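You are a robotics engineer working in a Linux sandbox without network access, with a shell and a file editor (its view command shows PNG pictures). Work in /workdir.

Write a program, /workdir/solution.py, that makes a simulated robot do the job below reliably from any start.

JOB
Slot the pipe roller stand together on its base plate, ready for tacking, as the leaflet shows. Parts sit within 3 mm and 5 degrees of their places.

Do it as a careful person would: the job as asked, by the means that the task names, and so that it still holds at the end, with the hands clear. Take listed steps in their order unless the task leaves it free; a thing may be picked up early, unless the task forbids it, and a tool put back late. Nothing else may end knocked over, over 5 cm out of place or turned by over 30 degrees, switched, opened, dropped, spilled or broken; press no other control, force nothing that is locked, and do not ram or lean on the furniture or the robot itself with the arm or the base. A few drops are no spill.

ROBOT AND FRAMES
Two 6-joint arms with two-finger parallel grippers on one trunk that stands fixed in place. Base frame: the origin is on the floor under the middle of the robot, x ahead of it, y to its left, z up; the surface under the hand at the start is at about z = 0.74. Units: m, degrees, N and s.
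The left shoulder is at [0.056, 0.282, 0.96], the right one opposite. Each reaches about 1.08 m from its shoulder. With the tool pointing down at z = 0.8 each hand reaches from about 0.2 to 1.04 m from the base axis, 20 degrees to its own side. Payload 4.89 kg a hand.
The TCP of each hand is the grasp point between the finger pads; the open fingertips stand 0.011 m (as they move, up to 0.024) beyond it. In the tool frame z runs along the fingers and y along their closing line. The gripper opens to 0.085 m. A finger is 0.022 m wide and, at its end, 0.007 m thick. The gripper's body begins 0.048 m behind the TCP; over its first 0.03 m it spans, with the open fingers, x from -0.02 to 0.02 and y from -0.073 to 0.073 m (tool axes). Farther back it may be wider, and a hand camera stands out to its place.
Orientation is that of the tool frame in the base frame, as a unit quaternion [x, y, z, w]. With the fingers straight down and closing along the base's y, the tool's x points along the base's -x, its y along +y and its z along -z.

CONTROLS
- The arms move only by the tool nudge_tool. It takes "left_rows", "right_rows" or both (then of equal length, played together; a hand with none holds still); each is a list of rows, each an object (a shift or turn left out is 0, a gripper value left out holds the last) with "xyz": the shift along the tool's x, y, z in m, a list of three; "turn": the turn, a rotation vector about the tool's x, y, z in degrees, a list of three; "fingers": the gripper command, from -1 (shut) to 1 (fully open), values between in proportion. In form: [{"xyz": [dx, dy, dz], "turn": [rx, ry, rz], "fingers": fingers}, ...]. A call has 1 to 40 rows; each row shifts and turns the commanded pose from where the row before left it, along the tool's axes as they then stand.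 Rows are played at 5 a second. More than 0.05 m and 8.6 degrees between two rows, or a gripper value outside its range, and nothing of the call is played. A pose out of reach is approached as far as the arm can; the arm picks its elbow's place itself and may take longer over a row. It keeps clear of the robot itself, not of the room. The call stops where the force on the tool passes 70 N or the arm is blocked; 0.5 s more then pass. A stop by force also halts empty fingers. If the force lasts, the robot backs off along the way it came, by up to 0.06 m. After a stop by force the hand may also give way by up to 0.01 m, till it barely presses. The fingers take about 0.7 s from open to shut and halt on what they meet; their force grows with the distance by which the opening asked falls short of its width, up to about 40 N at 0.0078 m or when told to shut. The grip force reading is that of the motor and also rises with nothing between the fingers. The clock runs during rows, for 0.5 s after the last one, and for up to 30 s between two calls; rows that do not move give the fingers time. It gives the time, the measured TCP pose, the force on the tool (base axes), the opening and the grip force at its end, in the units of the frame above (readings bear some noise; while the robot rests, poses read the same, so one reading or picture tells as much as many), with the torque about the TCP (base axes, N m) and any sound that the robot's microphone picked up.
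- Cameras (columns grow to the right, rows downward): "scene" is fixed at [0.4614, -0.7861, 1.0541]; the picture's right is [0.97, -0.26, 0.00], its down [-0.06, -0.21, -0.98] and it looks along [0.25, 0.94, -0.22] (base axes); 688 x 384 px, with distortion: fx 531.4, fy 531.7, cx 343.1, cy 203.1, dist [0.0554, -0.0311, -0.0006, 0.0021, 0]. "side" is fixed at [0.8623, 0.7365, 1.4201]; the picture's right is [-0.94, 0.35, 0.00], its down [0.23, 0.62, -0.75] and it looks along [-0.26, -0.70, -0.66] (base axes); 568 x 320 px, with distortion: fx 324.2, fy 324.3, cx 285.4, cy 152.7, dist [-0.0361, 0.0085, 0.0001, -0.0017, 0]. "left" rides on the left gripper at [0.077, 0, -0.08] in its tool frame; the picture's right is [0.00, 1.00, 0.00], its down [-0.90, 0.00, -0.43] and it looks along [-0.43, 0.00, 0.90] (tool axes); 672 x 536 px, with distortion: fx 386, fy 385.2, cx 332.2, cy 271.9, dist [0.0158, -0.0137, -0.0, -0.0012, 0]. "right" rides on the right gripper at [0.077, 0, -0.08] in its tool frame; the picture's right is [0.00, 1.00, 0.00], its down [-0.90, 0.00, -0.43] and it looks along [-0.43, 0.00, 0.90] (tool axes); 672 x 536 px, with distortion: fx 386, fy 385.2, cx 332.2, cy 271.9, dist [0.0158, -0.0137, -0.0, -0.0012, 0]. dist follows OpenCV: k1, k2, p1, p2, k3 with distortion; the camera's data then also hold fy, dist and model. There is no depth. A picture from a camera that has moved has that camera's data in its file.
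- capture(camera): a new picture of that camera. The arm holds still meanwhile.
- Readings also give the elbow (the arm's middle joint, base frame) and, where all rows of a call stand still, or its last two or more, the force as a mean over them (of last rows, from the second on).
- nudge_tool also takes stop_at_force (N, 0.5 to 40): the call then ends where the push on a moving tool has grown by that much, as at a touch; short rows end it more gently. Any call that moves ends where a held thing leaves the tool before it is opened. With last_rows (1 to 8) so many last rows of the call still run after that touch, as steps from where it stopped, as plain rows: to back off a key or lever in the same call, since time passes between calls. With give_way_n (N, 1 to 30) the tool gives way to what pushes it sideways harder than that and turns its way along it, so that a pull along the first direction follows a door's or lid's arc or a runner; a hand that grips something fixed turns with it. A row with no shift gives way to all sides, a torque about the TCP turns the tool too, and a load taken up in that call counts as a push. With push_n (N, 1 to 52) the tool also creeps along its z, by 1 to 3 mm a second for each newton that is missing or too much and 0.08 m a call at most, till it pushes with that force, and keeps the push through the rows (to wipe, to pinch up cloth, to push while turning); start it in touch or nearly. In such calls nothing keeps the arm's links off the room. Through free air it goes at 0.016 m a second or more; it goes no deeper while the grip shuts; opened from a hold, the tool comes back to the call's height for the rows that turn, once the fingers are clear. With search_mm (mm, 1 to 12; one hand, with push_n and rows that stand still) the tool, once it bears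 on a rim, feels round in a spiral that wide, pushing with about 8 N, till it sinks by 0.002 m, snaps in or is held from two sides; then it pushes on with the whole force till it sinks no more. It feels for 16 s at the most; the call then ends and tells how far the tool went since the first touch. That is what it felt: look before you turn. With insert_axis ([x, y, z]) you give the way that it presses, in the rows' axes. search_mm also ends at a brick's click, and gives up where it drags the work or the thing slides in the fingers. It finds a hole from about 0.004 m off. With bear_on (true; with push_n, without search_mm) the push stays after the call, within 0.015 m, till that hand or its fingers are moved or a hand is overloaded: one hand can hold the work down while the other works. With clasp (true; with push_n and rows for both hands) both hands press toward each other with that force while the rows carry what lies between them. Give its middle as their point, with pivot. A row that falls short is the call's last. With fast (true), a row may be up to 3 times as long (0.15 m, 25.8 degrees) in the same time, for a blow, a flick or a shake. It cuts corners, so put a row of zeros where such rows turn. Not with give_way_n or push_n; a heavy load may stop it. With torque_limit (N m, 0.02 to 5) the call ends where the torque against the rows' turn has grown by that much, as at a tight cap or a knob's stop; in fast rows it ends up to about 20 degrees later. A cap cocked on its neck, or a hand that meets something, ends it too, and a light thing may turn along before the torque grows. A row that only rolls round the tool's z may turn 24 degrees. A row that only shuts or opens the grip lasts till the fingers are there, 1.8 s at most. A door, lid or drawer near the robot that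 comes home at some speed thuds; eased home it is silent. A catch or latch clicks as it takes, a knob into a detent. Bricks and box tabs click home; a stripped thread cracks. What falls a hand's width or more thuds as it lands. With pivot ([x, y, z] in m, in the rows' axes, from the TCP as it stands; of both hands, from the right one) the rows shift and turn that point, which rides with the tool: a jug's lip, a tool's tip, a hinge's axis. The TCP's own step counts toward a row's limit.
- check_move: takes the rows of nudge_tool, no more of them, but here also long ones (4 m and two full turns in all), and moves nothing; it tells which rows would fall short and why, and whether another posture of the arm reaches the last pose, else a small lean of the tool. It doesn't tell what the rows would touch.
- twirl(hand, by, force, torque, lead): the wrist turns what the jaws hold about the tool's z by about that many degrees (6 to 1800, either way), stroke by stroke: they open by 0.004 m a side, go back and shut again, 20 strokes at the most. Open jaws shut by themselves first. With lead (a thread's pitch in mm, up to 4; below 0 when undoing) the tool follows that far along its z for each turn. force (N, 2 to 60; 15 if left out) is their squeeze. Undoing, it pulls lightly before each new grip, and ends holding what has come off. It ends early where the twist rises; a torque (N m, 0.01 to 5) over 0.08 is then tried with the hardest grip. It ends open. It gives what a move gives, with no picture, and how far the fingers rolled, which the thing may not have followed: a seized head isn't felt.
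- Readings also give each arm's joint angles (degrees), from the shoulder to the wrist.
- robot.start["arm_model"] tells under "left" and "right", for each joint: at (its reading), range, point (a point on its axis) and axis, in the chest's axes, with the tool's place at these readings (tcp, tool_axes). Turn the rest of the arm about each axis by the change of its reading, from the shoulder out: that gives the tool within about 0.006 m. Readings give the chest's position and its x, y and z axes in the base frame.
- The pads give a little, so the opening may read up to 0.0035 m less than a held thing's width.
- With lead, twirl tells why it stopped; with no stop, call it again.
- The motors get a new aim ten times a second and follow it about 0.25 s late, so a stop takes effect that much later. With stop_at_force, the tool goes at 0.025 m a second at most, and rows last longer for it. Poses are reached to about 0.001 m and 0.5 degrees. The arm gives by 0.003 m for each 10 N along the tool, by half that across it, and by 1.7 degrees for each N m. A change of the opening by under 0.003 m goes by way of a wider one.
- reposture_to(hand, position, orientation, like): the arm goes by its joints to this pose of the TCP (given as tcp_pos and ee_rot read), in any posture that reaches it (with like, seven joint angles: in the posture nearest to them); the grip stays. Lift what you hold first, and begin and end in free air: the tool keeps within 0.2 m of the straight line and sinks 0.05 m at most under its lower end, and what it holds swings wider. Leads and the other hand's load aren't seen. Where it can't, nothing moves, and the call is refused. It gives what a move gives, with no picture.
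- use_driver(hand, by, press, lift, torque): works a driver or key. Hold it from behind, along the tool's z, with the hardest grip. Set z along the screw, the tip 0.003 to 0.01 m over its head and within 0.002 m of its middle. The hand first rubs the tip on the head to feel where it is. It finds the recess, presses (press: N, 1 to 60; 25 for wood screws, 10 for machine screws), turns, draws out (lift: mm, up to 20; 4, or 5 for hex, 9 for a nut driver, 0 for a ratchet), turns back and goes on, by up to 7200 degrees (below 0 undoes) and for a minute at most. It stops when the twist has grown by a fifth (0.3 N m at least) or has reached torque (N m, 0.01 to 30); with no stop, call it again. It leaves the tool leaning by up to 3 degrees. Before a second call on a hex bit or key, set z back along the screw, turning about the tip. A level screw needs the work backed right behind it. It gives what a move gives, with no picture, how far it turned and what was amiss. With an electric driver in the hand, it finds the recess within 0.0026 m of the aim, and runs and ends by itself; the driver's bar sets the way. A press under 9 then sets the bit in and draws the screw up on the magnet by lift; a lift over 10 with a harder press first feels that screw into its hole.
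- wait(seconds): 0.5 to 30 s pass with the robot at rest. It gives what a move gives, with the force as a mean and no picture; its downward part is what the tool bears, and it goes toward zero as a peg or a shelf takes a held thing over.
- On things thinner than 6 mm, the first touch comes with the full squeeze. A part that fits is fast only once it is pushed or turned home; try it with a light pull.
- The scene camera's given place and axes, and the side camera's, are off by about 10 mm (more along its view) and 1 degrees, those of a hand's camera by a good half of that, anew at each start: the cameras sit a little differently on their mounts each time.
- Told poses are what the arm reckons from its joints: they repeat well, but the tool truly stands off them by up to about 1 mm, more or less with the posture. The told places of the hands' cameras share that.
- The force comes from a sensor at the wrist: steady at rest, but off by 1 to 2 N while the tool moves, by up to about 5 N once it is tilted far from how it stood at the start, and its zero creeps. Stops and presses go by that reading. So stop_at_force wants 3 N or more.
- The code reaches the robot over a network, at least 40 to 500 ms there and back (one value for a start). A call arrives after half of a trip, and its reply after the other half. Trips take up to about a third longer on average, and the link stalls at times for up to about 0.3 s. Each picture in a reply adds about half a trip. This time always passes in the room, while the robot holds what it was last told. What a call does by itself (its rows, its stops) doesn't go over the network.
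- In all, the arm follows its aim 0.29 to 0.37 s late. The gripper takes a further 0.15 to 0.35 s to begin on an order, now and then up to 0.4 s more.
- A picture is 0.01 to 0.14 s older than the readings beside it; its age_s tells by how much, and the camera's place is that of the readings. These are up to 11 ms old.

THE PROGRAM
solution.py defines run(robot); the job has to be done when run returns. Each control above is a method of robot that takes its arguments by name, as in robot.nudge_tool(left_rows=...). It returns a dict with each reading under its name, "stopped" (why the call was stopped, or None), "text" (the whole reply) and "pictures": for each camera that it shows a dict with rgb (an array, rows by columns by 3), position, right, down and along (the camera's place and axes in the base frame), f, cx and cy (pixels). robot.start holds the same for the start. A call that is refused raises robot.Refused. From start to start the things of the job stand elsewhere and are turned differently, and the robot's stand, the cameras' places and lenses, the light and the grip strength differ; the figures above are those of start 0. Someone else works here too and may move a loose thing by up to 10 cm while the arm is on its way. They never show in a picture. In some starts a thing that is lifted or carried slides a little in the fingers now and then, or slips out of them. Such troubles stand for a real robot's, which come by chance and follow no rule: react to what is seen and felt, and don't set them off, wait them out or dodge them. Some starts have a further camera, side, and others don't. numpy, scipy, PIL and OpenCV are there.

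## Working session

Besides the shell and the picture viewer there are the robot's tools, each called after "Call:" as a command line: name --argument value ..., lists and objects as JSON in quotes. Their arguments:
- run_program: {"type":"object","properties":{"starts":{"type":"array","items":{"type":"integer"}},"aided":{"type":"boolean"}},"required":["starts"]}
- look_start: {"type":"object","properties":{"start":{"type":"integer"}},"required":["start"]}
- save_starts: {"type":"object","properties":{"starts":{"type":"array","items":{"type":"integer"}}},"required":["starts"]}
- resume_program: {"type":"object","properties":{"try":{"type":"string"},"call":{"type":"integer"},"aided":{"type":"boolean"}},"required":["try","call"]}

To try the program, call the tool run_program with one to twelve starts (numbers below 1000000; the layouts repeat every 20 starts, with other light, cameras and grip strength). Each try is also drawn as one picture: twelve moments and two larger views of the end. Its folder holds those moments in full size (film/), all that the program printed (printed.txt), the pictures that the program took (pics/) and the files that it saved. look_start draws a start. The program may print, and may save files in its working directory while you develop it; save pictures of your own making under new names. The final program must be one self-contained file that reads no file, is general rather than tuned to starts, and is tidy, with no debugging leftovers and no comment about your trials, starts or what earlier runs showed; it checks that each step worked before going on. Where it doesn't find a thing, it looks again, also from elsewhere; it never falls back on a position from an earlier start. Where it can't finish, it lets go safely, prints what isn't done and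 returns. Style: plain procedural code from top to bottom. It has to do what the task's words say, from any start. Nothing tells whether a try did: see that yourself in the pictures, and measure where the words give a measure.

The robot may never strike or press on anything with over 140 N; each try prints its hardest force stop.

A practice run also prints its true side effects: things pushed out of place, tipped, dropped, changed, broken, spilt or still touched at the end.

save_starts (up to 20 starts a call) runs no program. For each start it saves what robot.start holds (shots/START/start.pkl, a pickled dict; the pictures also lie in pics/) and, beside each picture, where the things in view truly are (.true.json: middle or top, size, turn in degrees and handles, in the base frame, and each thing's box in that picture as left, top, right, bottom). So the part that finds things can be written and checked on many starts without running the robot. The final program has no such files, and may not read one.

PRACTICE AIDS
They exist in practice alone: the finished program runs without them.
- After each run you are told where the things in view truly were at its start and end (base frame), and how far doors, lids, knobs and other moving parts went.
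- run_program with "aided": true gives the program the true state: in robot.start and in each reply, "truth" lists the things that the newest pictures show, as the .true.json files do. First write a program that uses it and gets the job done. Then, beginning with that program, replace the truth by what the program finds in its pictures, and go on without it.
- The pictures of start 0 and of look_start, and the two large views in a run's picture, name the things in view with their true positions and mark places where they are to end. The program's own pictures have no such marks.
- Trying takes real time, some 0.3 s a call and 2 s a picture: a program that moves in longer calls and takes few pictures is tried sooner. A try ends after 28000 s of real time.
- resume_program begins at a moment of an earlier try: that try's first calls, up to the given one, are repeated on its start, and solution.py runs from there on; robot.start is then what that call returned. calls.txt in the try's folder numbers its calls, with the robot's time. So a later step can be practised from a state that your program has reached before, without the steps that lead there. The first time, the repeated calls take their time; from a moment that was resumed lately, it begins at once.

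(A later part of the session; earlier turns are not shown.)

```bash
cd /workdir; cat dev/p4_find.py
```

```text
# ---------------------------------------------------------------- finding things

GRID = np.array([2.5, 2.5, 4]) * MM
MAP_X, MAP_Y = 0.22 + GRID[0] * np.arange(384), -0.72 + GRID[1] * np.arange(576)

# How far a thing may lie from where it is expected: standing as it should, or lying anyhow.
STANDING = {"plate": spread(6, 6, 0.7, 0.15, 0.15, 3), "nut": spread(6, 6, 0.7, 1, 1, 30),
            "cheek": spread(6, 6, 0.2, 1, 0.2, 3), "web": spread(6, 6, 0.2, 1, 0.2, 3),
            "roller": spread(6, 6, 0.4, 0, 0.5, 3), "handle": spread(6, 6, 0.4, 1.5, 0.5, 3)}
ANYHOW = spread(2, 2, 2, 8, 8, 8)
# How a nut can rest: in a hole, upright, tipped, on its side, upside down. Its lean, and its hexagon's middle (mm).
NUT_RESTS = ((0, 5.5), (0, 9.5), (46, 10.6), (90, 9.5), (180, 5.5))
NUT_MIDDLE = pose(z=5.5 * MM)
HOLDERS = {"cheek": "rack", "web": "rack", "roller": "board", "handle": "board"}


def viewpoint(hand, point, distance, yaw=0, pitch=0, roll=0):
    """The tool pose from which the hand's camera has a point in the part of its picture that the fingers leave free."""
    turn = pose(yaw=yaw, pitch=pitch, roll=roll) @ DOWN
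    aimed = apply(turn @ cell["mount"][hand], np.array([0, -0.15, 1]) * distance)
    return within_reach(hand, pose(*(point - aimed)) @ turn)


def look_over_table(variant):
    """Pictures of the whole table from high above; each variant takes them from other places."""
    views = []
    for hand, side in zip(HANDS, (1, -1)):
        y, yaw, height = ((0.22, 0, 0.38), (0.1, -40, 0.33), (0.36, 35, 0.33))[variant % 3]
        for x, pitch in ((0.48, 0), (0.64, -8), (0.78, -20)):
            T = pose(x, side * (y + 0.04) - 0.04, cell["table"] + height, pitch=pitch) @ pose(yaw=side * yaw) @ DOWN
            travel(hand, within_reach(hand, T))
            views.append(look(hand))
    return views


def edge_map(views, xs, ys, zs):
    """The edges that the views show on the levels of a grid, as a spectrum, and the grid's corner."""
    fields = [cv2.GaussianBlur(view["field"] * view["free"][..., None], (0, 0), 1.8) for view in views]
    levels = []
    for z in zs:
        ground = np.stack(np.broadcast_arrays(xs[:, None], ys, z), -1)
        total, seen = 0, 0
        for view, field in zip(views, fields):
            pixels = project(view, ground)
            ahead = unit(np.gradient(pixels, axis=0)) @ [1, -1j]
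            total, seen = total - lookup(field, pixels) @ [1, 1j] * ahead ** 2, seen + lookup(view["free"], pixels)
        levels.append(total / np.maximum(seen, 1))
    return fftn(np.dstack(levels).astype(np.complex64)), np.array([xs[0], ys[0], zs[0]])


def scan(edges, kind, rest, turns, count):
    """Shifts and turns a thing, from the pose it rests in, all over an edge map. Returns its likeliest poses."""
    spectrum, corner = edges
    points, tangents = edges_from([0, 0, 20], kind, rest)
    best, which = -1, 0
    for turn in turns:
        T = pose(yaw=turn) @ rest
        cells = -np.round(apply(T, points) / GRID).astype(int) % spectrum.shape
        kernel = np.zeros(spectrum.shape, np.complex64)
        kernel[tuple(cells.T)] = (tangents @ T[:2, :3].T @ [1, 1j]) ** 2
        scores = ifftn(spectrum * fftn(kernel)).real / np.abs(kernel).sum()
        best, which = np.maximum(scores, best), np.where(scores > best, turn, which)
    poses = []
    for _ in range(count):
        i, j, k = np.unravel_index(best.argmax(), best.shape)
        poses.append(pose(*(corner + GRID * [i, j, k]), which[i, j, k]) @ rest)
        best[max(i - 6, 0):i + 7, max(j - 6, 0):j + 7] = -1
    return poses


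def best_view(views, kind, T):
    """The view that shows most of a thing."""
    return max(views, key=lambda view: len(visible_edges(view, kind, T)[0])
               / np.linalg.norm(view["camera"][:3, 3] - T[:3, 3]) ** 0.5)


def find_flat(views, kind, top):
    """Finds the plate, the rack or the board by its outline. Returns the pose and the share of its edges found."""
    span, fits = np.arange(-8, 8.1, 2), []
    for T in scan(edge_map(views, MAP_X, MAP_Y, [cell["table"] + top]), kind, np.eye(4), range(-90, 90, 2), 6):
        if all(gap(T, U)[0] > 0.1 for other, U in scenery() if other in ("plate", "rack", "board") and other != kind):
            fits.append(locate(best_view(views, kind, T), kind, T, shifts(x=span, y=span, rz=(-2, -1, 0, 1, 2)),
                               spread(10, 10, 4, 0.7, 0.7, 3), scenery(*of_kind(kind)), 1))
    return max(fits, key=lambda fit: fit[1], default=(None, 0))


def note(kind, T):
    cell["things"].append({"kind": kind, "pose": T})


def forget(things):
    cell["things"] = [thing for thing in cell["things"] if not any(thing is other for other in things)]


def plate_pose():
    return of_kind("plate")[0]["pose"]


def leaflet_pose():
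    return of_kind("leaflet")[0]["pose"]


def on_plate(part):
    return (np.abs(apply(inv(plate_pose()), part["pose"][:3, 3])[:2]) < SHAPES["plate"][0]["high"][:2]).all()


def set_pose(thing, T):
    """Notes where a thing is; the parts that sit on the plate go with it."""
    thing["pose"] = T
    for part in cell["things"]:
        if "seat" in part:
            part["pose"] = plate_pose() @ part["seat"]


def find_base(kind, views):
    """Finds the plate, the rack or the board, from elsewhere if these views don't show it."""
    top = {"plate": 8, "rack": 10, "board": 12}[kind] * MM
    for variant in range(1, 5):
        T, share = find_flat(views, kind, top)
        if share > (0.6 if kind == "plate" else 0.45):
            break
        views = look_over_table(variant)
    else:
        return False
    T = pose(*T[:2, 3], cell["table"] + top, yaw_of(T))
    if of_kind(kind):
        before = of_kind(kind)[0]
        set_pose(before, min((T, T @ pose(yaw=180)), key=lambda U: gap(U, before["pose"])[1]))
    else:
        note(kind, T)
    return True


def find_leaflet(views):
    """Finds the leaflet, which the hands have to keep clear of."""
    places = pose(z=cell["table"]) @ shifts(x=np.arange(650, 1200, 7), y=np.arange(-400, 500, 14),
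                                            rz=np.arange(-116, -63, 2))
    points, tangents = edges_from([0, -0.3, 0.5], "leaflet", np.eye(4))
    scores = sum(match(view, points[::7], tangents[::7], places, 3) for view in views)
    T, share, _ = refine(views, "leaflet", places[scores.argmax()], spread(15, 15, 0.3, 0.1, 0.1, 3), (),
                         (8, 6, 4, 3, 2, 2))
    forget(of_kind("leaflet"))
    note("leaflet", T)
    return share


def calibrate(hand):
    """Finds how the camera truly sits on the hand, from several views of the plate."""
    plate, told, sightings = of_kind("plate")[0], cell["mount"][hand], []
    span, loose = np.arange(-16, 16.1, 2), spread(10, 10, 10, 2, 2, 3)
    for angles in ((0, 0, 0), (0, 20, 0), (-60, 0, 15), (-120, 0, 0), (0, -15, 0), (60, 0, -15), (120, 0, 0)):
        travel(hand, viewpoint(hand, plate_pose()[:3, 3], 0.26, *angles))
        view = look(hand)
        steps = shifts(x=span, y=span, z=(-8, -4, 0, 4, 8), rz=(-2, -1, 0, 1, 2))
        T = locate(view, "plate", plate_pose(), steps, loose, scenery(plate))[0]
        T, share, _ = refine([view], "plate", T, loose, scenery(plate), (3, 2, 1.5, 1, 1, 1))
        if share < 0.6:
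            continue
        sightings.append((view["tool"], inv(view["camera"]) @ T))
        level = pose(*T[:2, 3], cell["table"] + 8 * MM, yaw_of(T))

        def misfit(v):
            mount, place = told @ from_vector(v[:6]), level @ from_vector(v[6:])
            errors = [to_vector(inv(at) @ place @ inv(seen) @ inv(mount)) / spread(0.3, 0.3, 0.3, 0.1, 0.1, 0.1)
                      for at, seen in sightings]
            return np.r_[np.ravel(errors), v / np.r_[spread(6, 6, 6, 0.7, 0.7, 0.7), spread(50, 50, 1, 0.1, 0.1, 20)]]

        v = least_squares(misfit, np.zeros(12), x_scale=MM).x
        cell["mount"][hand] = told @ from_vector(v[:6])
        set_pose(plate, level @ from_vector(v[6:]))
    cell["calibrated"][hand] = len(sightings) >= 5 and np.abs(misfit(v)).max() < 6
    if not cell["calibrated"][hand]:
        cell["mount"][hand] = told
    return cell["calibrated"][hand]


def nearer_hand(point):
    return HANDS[bool(point[1] < 0)]


def find_in_holder(kind, variant):
    """Finds the parts of a kind that stand in the rack or on the board."""
    name = HOLDERS[kind]
    holder = of_kind(name)[0]
    hand = nearer_hand(holder["pose"][:3, 3])
    yaw, pitch = ((0, -18), (35, -12), (-35, -5))[variant % 3]
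    travel(hand, viewpoint(hand, holder["pose"][:3, 3] + [0, 0, 0.02], 0.29, yaw, pitch))
    view = look(hand)
    span = np.arange(-8, 8.1, 2)
    T, share = locate(view, name, holder["pose"], shifts(x=span, y=span, rz=(-2, -1, 0, 1, 2)),
                      spread(8, 8, 0.1, 0.05, 0.05, 3), scenery(holder))
    if share > 0.4:
        holder["pose"] = T
    span = np.arange(-100, 100.1, 1.5)
    if name == "rack":
        layouts = [shifts(x=np.arange(-18, 18.1, 1.5), y=span, z=[6.5], rz=(-1, 0, 1))]
    else:
        layouts = [shifts(x=span, y=span, z=[25 if kind == "roller" else 0], rz=[turn]) for turn in (0, 90)]
    poses, scores = holder["pose"] @ np.vstack(layouts), []
    for layout in layouts:
        middle = holder["pose"] @ pose(z=layout[0, 2, 3], yaw=yaw_of(layout[0]))
        points, tangents = edges_from(view["camera"][:3, 3], kind, middle, [(name, holder["pose"])])
        sparse = slice(None, None, len(points) // 120 + 1)
        scores.append(match(view, points[sparse], tangents[sparse], holder["pose"] @ layout, 1.2))
    scores, span = np.concatenate(scores), np.arange(-2, 2.1, 1)
    for _ in range(8):
        for other, U in scenery():
            if other in PARTS and other != "nut":
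                scores[np.linalg.norm(poses[:, :2, 3] - U[:2, 3], axis=1) < 0.027] = -1
        if len(of_kind(kind)) >= len(PARTS[kind]["seats"]):
            break
        best = poses[scores.argmax()]
        T, share = locate(view, kind, best, shifts(x=span, y=span, rz=span), STANDING[kind], scenery(), 1)
        scores[np.linalg.norm(poses[:, :2, 3] - best[:2, 3], axis=1) < 0.008] = -1
        if share > (0.68 if name == "rack" else 0.55):
            note(kind, T)


def ground_under(point):
    """The height of whatever a small thing would stand on here."""
    tops = [T[2, 3] for kind, T in scenery() if kind in ("plate", "rack", "board")
            and (np.abs(apply(inv(T), point)[:2]) < SHAPES[kind][0]["high"][:2]).all()]
    return max(tops, default=cell["table"])


def point_under(view, pixel, z):
    """The point at a height that a pixel shows."""
    fx, fy, cx, cy = view["lens"][:4]
    ray = cv2.undistortPoints(np.float32([[pixel]]), np.array([[fx, 0, cx], [0, fy, cy], [0, 0, 1]]),
                              np.array(view["lens"][4:], float))[0, 0]
    eye, ray = view["camera"][:3, 3], view["camera"][:3, :3] @ np.r_[ray, 1]
    return eye + ray * (z - eye[2]) / min(ray[2], -0.05)


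def copper_spots(view):
    """The middles of the nut-sized spots in a view that are redder than the table or glint, and are no known thing."""
    image, free, eye = view["image"], view["free"] > 0, view["camera"][:3, 3]
    grey, redness = image.mean(2), np.log((image[..., 0] + 8) / (image[..., 1] + 8))
    table = free & (view["level"] > np.median(view["level"][free]))
    redness -= np.median(redness[table])
    glint = grey > np.maximum(1.35 * cv2.medianBlur(grey.astype(np.uint8), 41), np.median(grey[table]))
    spots = []
    for mask in (redness > 0.2, redness > 0.32, redness > 0.45, glint | (redness > 0.2)):
        mask = cv2.morphologyEx((mask & free).astype(np.uint8), cv2.MORPH_OPEN, np.ones((2, 2)))
        for left, top, width, height, area in cv2.connectedComponentsWithStats(mask)[2][1:]:
            pixel = left + width / 2 - 1, top + height / 2 - 1
            spot = point_under(view, pixel, cell["table"] + 8 * MM)
            spot = point_under(view, pixel, ground_under(spot) + 8 * MM)
            size = (spot - eye) @ view["camera"][:3, 2] / view["lens"][0] / MM
            if (area * size ** 2 > 70 and 12 < max(width, height) * size < 42
                    and MAP_X[0] < spot[0] < MAP_X[-1] and MAP_Y[0] < spot[1] < MAP_Y[-1]
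                    and not hidden(eye, spot[None], scenery())[0]
                    and all(np.linalg.norm(spot - other) > 0.006 for other in spots)):
                spots.append(spot)
    return spots


def fit_nut(views, spot):
    """Fits a nut that lies about here, in whichever way. Returns its pose and the share of edges found."""
    grounds = {ground_under(T[:3, 3] + spot) for T in shifts(x=(-9, 0, 9), y=(-9, 0, 9))}
    span, guesses = np.arange(-7.5, 7.6, 1.5), []
    for ground in (pose(*spot[:2], z) for z in grounds):
        steps = ground @ shifts(x=span, y=span, rz=(-7, 0, 7))
        for lean, height in NUT_RESTS:
            for yaw in range(0, 360 if lean % 180 else 60, 20):
                rest, scores = pose(z=height * MM, yaw=yaw, roll=lean) @ inv(NUT_MIDDLE), np.zeros(len(steps))
                for view in views:
                    points, tangents = visible_edges(view, "nut", ground @ rest, scenery())
                    if len(points) > 40:
                        scores += match(view, points[::2], tangents[::2], steps @ rest, 1.2)
                guesses.append((scores.max(), steps[scores.argmax()] @ rest))
    guesses.sort(key=lambda guess: -guess[0])
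    fits = [refine(views, "nut", T, ANYHOW, scenery(), (2.5, 2, 1.5, 1, 1, 1))[:2] for _, T in guesses[:10]]
    T, share = max(fits, key=lambda fit: fit[1])
    level = min((z + spigot for z in grounds for spigot in (0, 4 * MM)), key=lambda z: abs(z - T[2, 3]))
    if lean_of(T) < 8 and abs(level - T[2, 3]) < 2 * MM:
        T = pose(*T[:2, 3], level, yaw_of(T))
    return T, share


def look_around(spot, distance, yaws):
    """Close pictures of a spot from several sides."""
    hand, views = nearer_hand(spot), []
    for yaw in yaws:
        travel(hand, viewpoint(hand, spot, distance, yaw))
        views.append(look(hand))
    return views


def is_new(kind, T):
    return all(gap(T, other["pose"])[0] > 0.012 for other in of_kind(kind))


def inspect_nut(spot):
    """Looks closely at what may be a nut. Notes it, and tells so, if both its shape and its colour agree."""
    views = look_around(spot, 0.22, (-55, 55))
    T, share = fit_nut(views, spot)
    middle = (T @ NUT_MIDDLE)[:2, 3]
    coppery = sum(any(np.linalg.norm(other[:2] - middle) < 5 * MM for other in copper_spots(view)) for view in views)
    found = share + 0.1 * coppery > 0.78 and is_new("nut", T)
    if found:
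        note("nut", T)
    return found


def find_nuts(views):
    """Inspects the spots in these views that look most like nuts, until all nuts are known."""
    fits, span = [], np.arange(-4.5, 4.6, 1.5)
    for view in views:
        for spot in copper_spots(view):
            T = pose(*spot[:2], ground_under(spot) + 4 * MM)
            fits.append(locate(view, "nut", T, shifts(x=span, y=span, rz=np.arange(-24, 31, 6)),
                               STANDING["nut"], scenery(), 2))
    done = [nut["pose"] for nut in of_kind("nut")]
    for T, share in sorted(fits, key=lambda fit: -fit[1]):
        if share > 0.4 and len(of_kind("nut")) < len(NUT_HOLES) and all(gap(T, U)[0] > 0.016 for U in done):
            inspect_nut(T[:3, 3])
            done.append(T)


def unexplained(view):
    """The view without the edges of the known things in its edge field."""
    known = np.zeros_like(view["field"])
    for thing in cell["things"]:
        points, tangents = visible_edges(view, thing["kind"], thing["pose"], scenery(thing))
        if len(points):
            T, half = thing["pose"], (3 if thing["kind"] not in PARTS else 1) * MM * tangents
            for a, b in zip(project(view, apply(T, points - half)), project(view, apply(T, points + half))):
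                dx, dy = unit(b - a).tolist()
                cv2.line(known, a.round().astype(int), b.round().astype(int), (dy * dy - dx * dx, -2 * dx * dy), 5)
    return dict(view, field=view["field"] * ((unit(view["field"]) * known).sum(2, keepdims=True) < 0.6))


def novelty(views, kind, T):
    """How much of a part's outline the edge fields show, if it lies at T. What other things would hide counts less."""
    found, count = 0, 0
    for view in views:
        points, tangents = visible_edges(view, kind, T, scenery())
        found += len(points) * match(view, points, tangents, T[None])[0] if len(points) else 0
        count += (len(points) + len(edges_from(view["camera"][:3, 3], kind, T)[0]) / 2) / 1.5
    return found / count


def rests_of(kind):
    """The ways a fallen part can lie, from flat to steep, each with its lowest point at height 0."""
    angles = [(pitch, roll) for pitch in range(-33, 34, 11) for roll in range(0, 136, 15)
              if roll == 0 or kind != "roller"]
    rests = []
    for pitch, roll in sorted(angles, key=lambda angle: abs(angle[0]) + min(abs(angle[1] - 90), angle[1] + 20) / 2):
        T = pose(pitch=pitch, roll=roll)
        rests.append(raised(T, -apply(T, edges_from([0, 0, -20], kind, T)[0])[:, 2].min()))
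    return rests


def fit_fallen(views, edges, kind, rest, count):
    """Fits a part to the best matches of one rest in an edge map. Returns the poses, each with its share of edges."""
    fits = []
    for T in scan(edges, kind, rest, range(0, 360, 5), count):
        T, share, _ = refine(views, kind, T, spread(5, 5, 5, 0 if kind == "roller" else 8, 8, 8), scenery(),
                             (5, 4, 3, 2, 1.5, 1, 1))
        if is_new(kind, T) and not hidden(T[:3, 3] + [0, 0, 1], T[None, :3, 3], [("leaflet", leaflet_pose())])[0]:
            fits.append((T, share))
    return fits


def inspect_fallen(kind, spot):
    """Looks closely for a part that lies about here, in whichever way. Notes it, and tells so, if it is there."""
    views, span = look_around(np.r_[spot[:2], cell["table"] + 0.02], 0.29, (-100, 0, 100)), np.arange(-48, 48)
    edges = edge_map(views, spot[0] + GRID[0] * span, spot[1] + GRID[1] * span, cell["table"] + GRID[2] * np.arange(24))
    T, share = None, 0
    for rest in rests_of(kind):
        T, share = max([(T, share)] + fit_fallen(views, edges, kind, rest, 3), key=lambda fit: fit[1])
        if share > 0.75:
            break
    if share > 0.6:
        note(kind, T)
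    return share > 0.6


def find_fallen(kind, views):
    """Looks for a part where these views show something like it, and where a part was last lost."""
    edges = edge_map(views, MAP_X, MAP_Y, cell["table"] + GRID[2] * np.arange(16))
    places = fit_fallen(views, edges, kind, rests_of(kind)[0], 12) + [(cell["lost"], 0.55)]
    for T, _ in sorted(places, key=lambda place: -place[1])[:3]:
        if inspect_fallen(kind, (T @ pose(z=0.02))[:3, 3]):
            return


def survey():
    """Finds the plate, the leaflet and the holders, sets up both hand cameras and finds the parts."""
    views = look_over_table(0)
    if not find_base("plate", views):
        return False
    find_leaflet(views)
    for hand in HANDS:
        if not (calibrate(hand) or find_base("plate", look_over_table(1)) and calibrate(hand)):
            return False
    for view in views:
        place_camera(view)
    find_leaflet(views)
    if not (find_base("board", views) and find_base("rack", views)):
        return False
    for kind in HOLDERS:
        find_in_holder(kind, 0)
    find_nuts(views)
    cell["lost"] = cell["home"] = of_kind("rack")[0]["pose"]
    return True


def find_again(kind, variant):
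    """Looks over the table once more for the plate and for the parts of a kind that are missing."""
    views = look_over_table(variant)
    find_base("plate", views)
    if kind == "nut":
        find_nuts(views)
    elif find_base(HOLDERS[kind], views):
        forget([part for part in of_kind(kind) if not on_plate(part)])
        find_in_holder(kind, variant)
        if len(of_kind(kind)) < len(PARTS[kind]["seats"]):
            find_fallen(kind, views)
```

```bash
cd /workdir; cat dev/p5_plan.py dev/p6_job.py
```

```text
# ---------------------------------------------------------------- choosing grips

# In the leaflet's order. seats: on the plate. symmetry: the yaw after which a part looks the same.
# width, approach, release: openings of the fingers. tips: their height on the part.
# clear: the height over its seat at which the part touches nothing. engaged: that under which its seat guides it.
# All in mm and degrees.
PARTS = {
    "nut": {"seats": [(x, y, 0, 90) for x, y in NUT_HOLES], "symmetry": 60,
            "width": 19, "approach": 29, "release": 28, "tips": 1.5, "clear": 12, "engaged": 2},
    "cheek": {"seats": [(0, -28, 0, 0), (0, 28, 0, 0)], "symmetry": 180,
              "width": 5, "approach": 22, "release": 16, "tips": 18, "clear": 15, "engaged": 4},
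    "web": {"seats": [(0, 0, 0, 90), (-80, 0, 0, 90), (80, 0, 0, 90)], "symmetry": 180,
            "width": 5, "approach": 22, "release": 16, "tips": 16, "clear": 50, "engaged": 4},
    "roller": {"seats": [(-48, 0, 55, 90), (48, 0, 55, 90)], "symmetry": 180,
               "width": 50, "approach": 66, "release": 58, "tips": -9, "clear": 45, "engaged": 6},
    "handle": {"seats": [(-122, 0, 0, 90), (122, 0, 0, 90)], "symmetry": 180,
               "width": 10, "approach": 28, "release": 22, "tips": 37, "clear": 15, "engaged": 4},
}
HOVER = 0.07


def seats_of(kind):
    return [pose(x * MM, y * MM, z * MM, yaw) for x, y, z, yaw in PARTS[kind]["seats"]]


def grip_at(frame, width, depth):
    """The tool pose against a frame's z whose fingertips, closed to this width, are that deep past its origin (mm)."""
    return frame @ pose(z=tip_depth(width * MM) - depth * MM) @ DOWN


def family(kind, grips, **sizes):
    """Grips, given as tool poses in the part's frame with how awkward each is, that share the fingers' openings."""
    return dict(PARTS[kind], grips=np.array([T for T, _ in grips]), costs=np.array([cost for _, cost in grips]), **sizes)


def usual_grips(kind, tilts=range(-40, 41, 10)):
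    """The grips by which a part can be put into its seat."""
    sizes, grips = PARTS[kind], []
    level = {"roller": 0, "handle": 55}.get(kind, 28)
    for tilt, roll, short in product(tilts, (-12, 0, 12) if kind in ("roller", "handle") else (0,),
                                     {"nut": (0,), "roller": (0, 5)}.get(kind, (0, 6, 12))):
        if kind == "nut":
            slope = np.sin(np.radians(tilt))
            frame, depth = pose(-8 * MM * slope, 0, (sizes["tips"] + 11 * abs(slope)) * MM, pitch=tilt), 0
        else:
            frame, depth = pose(z=level * MM, pitch=tilt) @ pose(roll=roll), level - sizes["tips"] - short
        grips.append((grip_at(frame, sizes["width"], depth), (tilt / 20) ** 2 + abs(roll) / 8 + short))
    return family(kind, grips)


def makeshift_grips():
    """The families of grips on a nut that lies anyhow: across its sides from all round, and on its two ends."""
    across, ends = [], []
    for side, depth in product((-4, 0, 4), (-1.5, 0, 2, 4, 6)):
        cost = max(4 - depth, 0) ** 2 / 5 + abs(side) / 4
        for tilt in range(-180, 180, 9):
            if depth + 5.5 * abs(np.cos(np.radians(tilt))) >= 3:
                across.append((grip_at(NUT_MIDDLE @ pose(pitch=tilt) @ pose(x=side * MM), 19, depth), cost))
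        for spin in (0, 180):
            ends.append((grip_at(pose(z=3.5 * MM, roll=90) @ pose(x=side * MM, yaw=spin), 15, depth - 2), cost + 8))
    return [family("nut", across, symmetry=30), family("nut", ends, symmetry=15, width=15, approach=23, release=23)]


def edge_grips(kind):
    """The grips on a part that lies flat, across its edges or on a leg, which leave its top free for the other hand."""
    side, level, width, spin, bite = {"cheek": (48, 30.5, 75, 0, 1.5), "web": (32, 22, 44, 0, 1.5),
                                      "handle": (24, 18, 10, 90, 4)}[kind]
    grips = []
    for x, flip, roll, extra in product((-side, side), (0, 180), range(-16, 17, 8), (-1, -0.5, 0, 2, 5)):
        frame = pose(x * MM, 0, level * MM, roll=-90) @ pose(yaw=spin + flip, roll=roll)
        depth = bite + extra + width / 2 * abs(np.sin(np.radians(roll)))
        grips.append((grip_at(frame, width, depth), abs(roll) / 4 + max(-3 * extra, 0) - extra / 3))
    return family(kind, grips, width=width, approach=width + 10, release=width + 10)


def clearance(points, things):
    """For each row of points, how near it comes to the table or to one of the things."""
    nearest = np.minimum(points[..., 2] - cell["table"], 0.02)
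    for kind, T in things:
        for solid in SHAPES[kind]:
            if "raster" not in solid:
                continue
            if "distance" not in solid:
                outside = 1 - np.pad(solid["raster"], 100)
                solid["distance"] = cv2.distanceTransform(outside, cv2.DIST_L2, 5) * MM / 4
            local = apply(inv(T @ solid["frame"]), points)
            near = ((local > solid["low"] - 0.02) & (local < solid["high"] + 0.02)).all(-1)
            local = local[near]
            column, row = np.round((local[:, :2] - solid["low"][:2]) * 4 / MM + 100).astype(int).T
            above = np.maximum(0, np.maximum(local[:, 2] - solid["high"][2], solid["low"][2] - local[:, 2]))
            nearest[near] = np.minimum(nearest[near], np.hypot(solid["distance"][row, column], above))
    return nearest.min(-1)


def backed(T, distance):
    """A tool pose drawn back: upward, or along the fingers if one of them is under the other."""
    return raised(T, distance) if abs(T[2, 1]) < 0.22 else T @ pose(z=-distance)


def access(hand, grips, places, width, opening, obstacles):
    """The cost of bringing the open hand to each of the grips on a part at each of the places."""
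    tools = (places[None] @ grips[:, None]).reshape(-1, 4, 4)
    obstacles = [(kind, T) for kind, T in obstacles if gap(T, places[0])[0] < (0.25 if kind in PARTS else 0.45)]
    outside = hand_points(opening * MM) + [0, 0, tip_depth(width * MM) - tip_depth(opening * MM)]
    cost, from_above = np.full(len(tools), np.inf), np.flatnonzero(tools[:, 2, 2] < -0.57)
    for first in range(0, len(from_above), 200):
        some = from_above[first:first + 200]
        T = tools[some]
        room = solve_arm(hand, np.r_[T, [backed(U, HOVER) for U in T]])[1].reshape(2, -1).min(0)
        some, T, room = some[room > 8], T[room > 8], room[room > 8]
        space = clearance(outside @ T[:, :3, :3].transpose(0, 2, 1) + T[:, None, :3, 3], obstacles) / MM
        cost[some] = (np.where(space > 0.8, np.maximum(6 - space, 0) ** 2 / 10, np.inf)
                      + (np.maximum(45 - room, 0) / 18) ** 2 + 0.2 * T[:, 0, 0] + 2 * (1 + T[:, 2, 2]))
    return cost.reshape(len(grips), len(places))


def routes(part, grips, targets, hands=HANDS):
    """For each target, a stack of poses in the plate's frame, the best way to take the part to one of them."""
    turns, obstacles = shifts(rz=range(0, 360, grips["symmetry"])), scenery(part)
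    best = [dict(grips, cost=np.inf) for _ in targets]
    for hand in hands:
        here = access(hand, grips["grips"], part["pose"] @ turns, grips["width"], grips["approach"], obstacles)
        usable = np.flatnonzero(np.isfinite(here).any(1))
        for route, places in zip(best, targets if len(usable) else ()):
            there = access(hand, grips["grips"][usable], plate_pose() @ places, grips["width"], grips["release"],
                           obstacles) + [lean_of(place) / 6 for place in places]
            cost = here[usable].min(1) + grips["costs"][usable] + there.min(1)
            g = cost.argmin()
            if cost[g] < route["cost"]:
                route.update(cost=cost[g], hand=hand, grip=grips["grips"][usable[g]],
                             turn=turns[here[usable[g]].argmin()], place=places[there[g].argmin()])
    return best


def loose_parts(kind):
    return [part for part in of_kind(kind) if "seat" not in part]


def astray(part):
    return on_plate(part) or lean_of(part["pose"]) > 8


def next_transfer(parts, grips, hands=HANDS):
    """The part to take to a seat next and its route, chosen so that the other parts keep a seat in reach."""
    kind = parts[0]["kind"]
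    seats, turns = seats_of(kind), shifts(rz=range(0, 360, PARTS[kind]["symmetry"]))
    cost, table = np.full((len(parts), len(seats)), 99.0), {}
    for i, part in enumerate(parts):
        others = [inv(plate_pose()) @ other["pose"] for other in of_kind(kind) if other is not part]
        free = [j for j, seat in enumerate(seats) if all(gap(seat, T)[0] > 0.025 for T in others)]
        for j, route in zip(free, routes(part, grips, [seats[j] @ turns for j in free], hands)):
            cost[i, j], table[i, j] = min(route["cost"], 99), route
    pairs = [pair for pair in zip(*linear_sum_assignment(cost)) if cost[pair] < 99]
    if pairs:
        i, j = min(pairs, key=lambda pair: cost[pair])
        return parts[i], dict(table[i, j], way="seat")


def next_detour(nuts):
    """A nut that is tipped or hard to get at, and a route that sets it down on the plate, as upright as can be."""
    for nut, x, grips in product(nuts, (0, -80, 80), makeshift_grips()):
        places = np.array([pose(x * MM, 0, 12 * MM, yaw, lean) @ inv(NUT_MIDDLE)
                           for yaw in range(0, 360, 45) for lean in (0, -15, 15, -46, 46, -90, 90, -110, 110)])
        if all(gap(plate_pose() @ places[0], T)[0] > 0.04 for kind, T in scenery(nut) if kind == "nut"):
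            route = routes(nut, grips, [places])[0]
            if np.isfinite(route["cost"]):
                return nut, dict(route, way="detour")


def next_handover(parts):
    """A part that lies flat, and a route that holds it up, at a slant, in front of the other hand."""
    for part in parts:
        options = [routes(part, edge_grips(part["kind"]),
                          [inv(plate_pose()) @ pose(0.55, 0, cell["table"] + 0.25, yaw, roll=45)[None]], [hand])[0]
                   for hand, yaw in zip(HANDS, (0, 180))]
        route = min(options, key=lambda option: option["cost"])
        if np.isfinite(route["cost"]):
            return part, dict(route, way="handover")


def next_step(kind):
    """The part of a kind to move next, those astray first, and its route. None if no hand can get at any."""
    otherwise = {"nut": next_detour, "roller": None}.get(kind, next_handover)
    for parts in ([part for part in loose_parts(kind) if astray(part)], loose_parts(kind)):
        step = parts and (next_transfer(parts, usual_grips(kind)) or otherwise and otherwise(parts))
        if step:
            return step


# ---------------------------------------------------------------- the job

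# How far a part may have slid in the fingers.
HELD = {"nut": spread(3, 0.3, 3, 0.5, 5, 1), "cheek": spread(4, 0.3, 4, 0.2, 4, 0.2),
        "web": spread(4, 0.3, 4, 0.2, 4, 0.2), "roller": spread(4, 0.5, 4, 0, 4, 0.5),
        "handle": spread(4, 1.5, 4, 2, 4, 0.5)}
# The share of a thing's edges that a picture has to show.
SEEN = {"plate": 0.55, "nut": 0.55, "cheek": 0.45, "web": 0.45, "roller": 0.45, "handle": 0.42}


def sight(view, thing):
    """Fits a thing that is about where it was last seen, and tells whether it is there."""
    kind, span = thing["kind"], np.arange(-6, 6.1, 1.2)
    turns = np.arange(-24, 31, 6) if kind == "nut" else np.arange(-3, 3.1, 0.75)
    steps, doubt = shifts(x=span, y=span, rz=turns), STANDING[kind]
    if lean_of(thing["pose"]) > 8:
        steps, doubt = shifts(x=span / 2, y=span / 2, z=span / 2), ANYHOW / 4
    elif kind in ("cheek", "web"):  # seen edge-on, they show little of where they stand along their length
        steps, doubt = shifts(y=span, rz=turns), doubt * [0.05, 1, 1, 1, 1, 1]
    T, share = locate(view, kind, thing["pose"], steps, doubt, scenery(thing))
    if share > SEEN[kind]:
        set_pose(thing, T)
    return share > SEEN[kind]


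def sight_held(view, kind, held):
    """The pose in the tool frame of a part that may have slid in the fingers from where it was gripped."""
    expected = view["tool"] @ held
    steps = shifts(x=np.arange(-8, 8.1, 1), z=np.arange(-12, 3.1, 1), ry=np.arange(-10, 10.1, 1))
    slid, slid_share = locate(view, kind, expected, steps, HELD[kind])
    T, share = locate(view, kind, expected, shifts(x=np.arange(-2, 2.1, 0.5)), HELD[kind] * [0.4, 1, 0.03, 1, 0.05, 1])
    distance, angle = gap(T, slid)
    if (distance > 2.2 * MM or angle > 2) and slid_share > share + 0.02:
        T, share = slid, slid_share
    return inv(view["tool"]) @ T if share > SEEN[kind] else held


def holds(route):
    return -3 < opening_of(route["hand"]) / MM - route["width"] < 3.5


def let_go(route):
    set_fingers(route["hand"], route["release"] * MM)
    move(route["hand"], backed(cell["aim"][route["hand"]], HOVER), step=0.02)


def grasp(part, route):
    """Closes the fingers on a part, and tells whether they have it; if not, the hand backs off."""
    hand, grip = route["hand"], route["turn"] @ route["grip"]
    set_fingers(hand, route["approach"] * MM)
    if travel(hand, backed(part["pose"] @ grip, HOVER)) or not sight(look(hand), part):
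        return False
    route["origin"] = part["pose"] @ grip
    move(hand, backed(route["origin"], 0.04))
    if any(not move(hand, route["origin"], step=0.004, stop_at_force=7) for _ in range(2)):
        set_fingers(hand, 0)
        if holds(route):
            return True
    let_go(dict(route, release=route["approach"]))
    return False


def pick(part, route):
    """Takes hold of a part and lifts it, and tells whether it is in the fingers."""
    if not grasp(part, route):
        return False
    move(route["hand"], raised(cell["aim"][route["hand"]], HOVER), step=0.012)
    return holds(route)


def carry(part, route, target):
    """Takes the held part to where the tool is at the target, and tells whether it is still in the fingers."""
    stopped = travel(route["hand"], target)
    part["pose"] = tool(route["hand"]) @ inv(route["grip"])
    return holds(route) and not stopped


def hand_over(part, route):
    """Holds a part up for the other hand to take by a usual grip. Returns the route of the hand that then has it."""
    giver, kind = route["hand"], part["kind"]
    if not carry(part, route, plate_pose() @ route["place"] @ route["grip"]):
        return route
    span = np.arange(-4, 4.1, 2)
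    part["pose"], share = locate(look(giver), kind, part["pose"],
                                 shifts(span, span, span, range(-16, 17, 4), (-3, 0, 3), range(-8, 9, 4)), 2 * ANYHOW)
    cell["parked"][giver] = True
    step = share > SEEN[kind] and next_transfer([part], usual_grips(kind, (0,)), [other_hand(giver)])
    if step and grasp(*step):
        set_fingers(giver, route["release"] * MM)
        move(giver, cell["aim"][giver] @ pose(z=-HOVER), step=0.02)
        route = dict(step[1], origin=cell["home"] @ step[1]["grip"])
    cell["parked"][giver] = False
    return route


def lower(hand, goal):
    """Goes gently down until it touches, at most a little past the goal. Returns how far it stays above that."""
    move(hand, raised(goal, -3 * MM), step=0.0015, stop_at_force=8)
    return tool(hand)[2, 3] - goal[2, 3]


def feel_home(hand, width):
    """Presses the held part down and lets the tool feel round for the opening."""
    downward = tool(hand)[:3, :3].T @ [0, 0, -1]
    play(hand, [{"xyz": [0, 0, 0]}] * 2, cell["aim"][hand], push_n=15, search_mm=width, insert_axis=downward.tolist())


def set_down(part, route, goal):
    """Takes the held part to where the tool is at the goal, and lets go once it rests."""
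    hand = route["hand"]
    carry(part, route, raised(goal, HOVER))
    if holds(route):
        move(hand, raised(goal, 0.03))
        if lower(hand, goal) > 4 * MM and route["way"] == "seat" and part["kind"] in HOLDERS:
            feel_home(hand, 4)
        part["pose"] = goal @ inv(route["grip"])
        let_go(route)


def place(part, route):
    """Lowers the held part into its seat and lets go once it is down. Tells whether it did."""
    hand, kind, plate, clear = route["hand"], part["kind"], of_kind("plate")[0], route["clear"] * MM
    for attempt in range(3):
        if not holds(route):
            return False
        if not carry(part, route, raised(plate_pose() @ route["place"] @ route["grip"], 0.085)):
            continue
        for _ in range(2):
            view = look(hand)
            held = sight_held(view, kind, inv(route["grip"]))
            if not sight(view, plate):
                find_base("plate", look_over_table(attempt))
                break
            goal = plate_pose() @ route["place"] @ inv(held)
            move(hand, raised(goal, clear))
            if not holds(route):
                return False
        else:
            unslid = (plate_pose() @ route["place"] @ route["grip"])[2, 3]
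            if lower(hand, at_height(goal, min(goal[2, 3], unslid))) > 1.5 * MM and holds(route):
                feel_home(hand, 2.5 + attempt / 2)
            if holds(route) and tool(hand)[2, 3] < max(goal[2, 3], unslid) + route["engaged"] * MM:
                let_go(route)
                part["pose"] = plate_pose() @ route["place"]
                return True
            move(hand, at_height(cell["aim"][hand], goal[2, 3] + clear + 0.01), step=0.01)
    return False


def review(hand, part):
    """Looks from two sides at a part that was just put in, and marks it as seated if it is. Tells whether it's there."""
    kind, plate, seat = part["kind"], of_kind("plate")[0], inv(plate_pose()) @ part["pose"]
    views, span = [], np.arange(-6, 6.1, 1.2)
    for yaw in (-45, 45):
        travel(hand, viewpoint(hand, part["pose"][:3, 3] + [0, 0, 0.01], 0.26, yaw, -22))
        view = look(hand)
        T, share = locate(view, "plate", plate_pose(), shifts(x=span, y=span, rz=(-2, -1, 0, 1, 2)),
                          spread(6, 6, 1, 0.3, 0.3, 3), scenery(plate))
        if share > SEEN["plate"]:
            view["camera"] = plate_pose() @ inv(T) @ view["camera"]
            views.append(view)
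    doubt = spread(3, 3, 3, 0 if kind == "roller" else 4, 4, 8)
    fits = [refine(views, kind, raised(part["pose"], z * MM), doubt, scenery(part), (3, 2, 1.5, 1, 1, 1))[:2]
            for z in (0, 3.5, 7)]
    part["pose"], share = max(fits, key=lambda fit: fit[1])
    distance, angle = gap(part["pose"], plate_pose() @ seat)
    if share > SEEN[kind] and distance < 2.5 * MM and angle < 4:
        part["seat"] = inv(plate_pose()) @ part["pose"]
    return share > SEEN[kind]


def advance(kind):
    """Moves one loose part of a kind to its seat, or a nut to a better place. Tells whether that went as planned."""
    step = next_step(kind)
    if not step:
        forget(loose_parts(kind))
        return False
    part, route = step
    if not astray(part):
        cell["home"] = part["pose"]
    if pick(part, route):
        if route["way"] == "handover":
            route = hand_over(part, route)
        if route["way"] == "detour":
            set_down(part, route, plate_pose() @ route["place"] @ route["grip"])
            forget([part])
            return inspect_nut((plate_pose() @ route["place"] @ NUT_MIDDLE)[:3, 3])
        if route["way"] == "seat" and place(part, route) and review(route["hand"], part):
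            return True
        if holds(route):
            set_down(part, route, route["origin"])
    cell["lost"] = part["pose"]
    forget([part])
    return False


def missing(kind):
    return len(PARTS[kind]["seats"]) - len(of_kind(kind)) + len(loose_parts(kind))


def fit_all(kind):
    """Seats all parts of a kind, looking for them again whenever a step fails. Tells whether they are all in."""
    setbacks = 0
    for _ in range(missing(kind) + 12):
        if missing(kind) and not advance(kind):
            setbacks += 1
            find_again(kind, setbacks)
    return not missing(kind)


def run(robot):
    begin(robot)
    if survey():
        for kind in PARTS:
            if not fit_all(kind):
                break
    for hand in HANDS:
        park(hand)
    for kind in PARTS:
        if missing(kind):
            print(f"Not done: {missing(kind)} of the {kind}s not seated")
```

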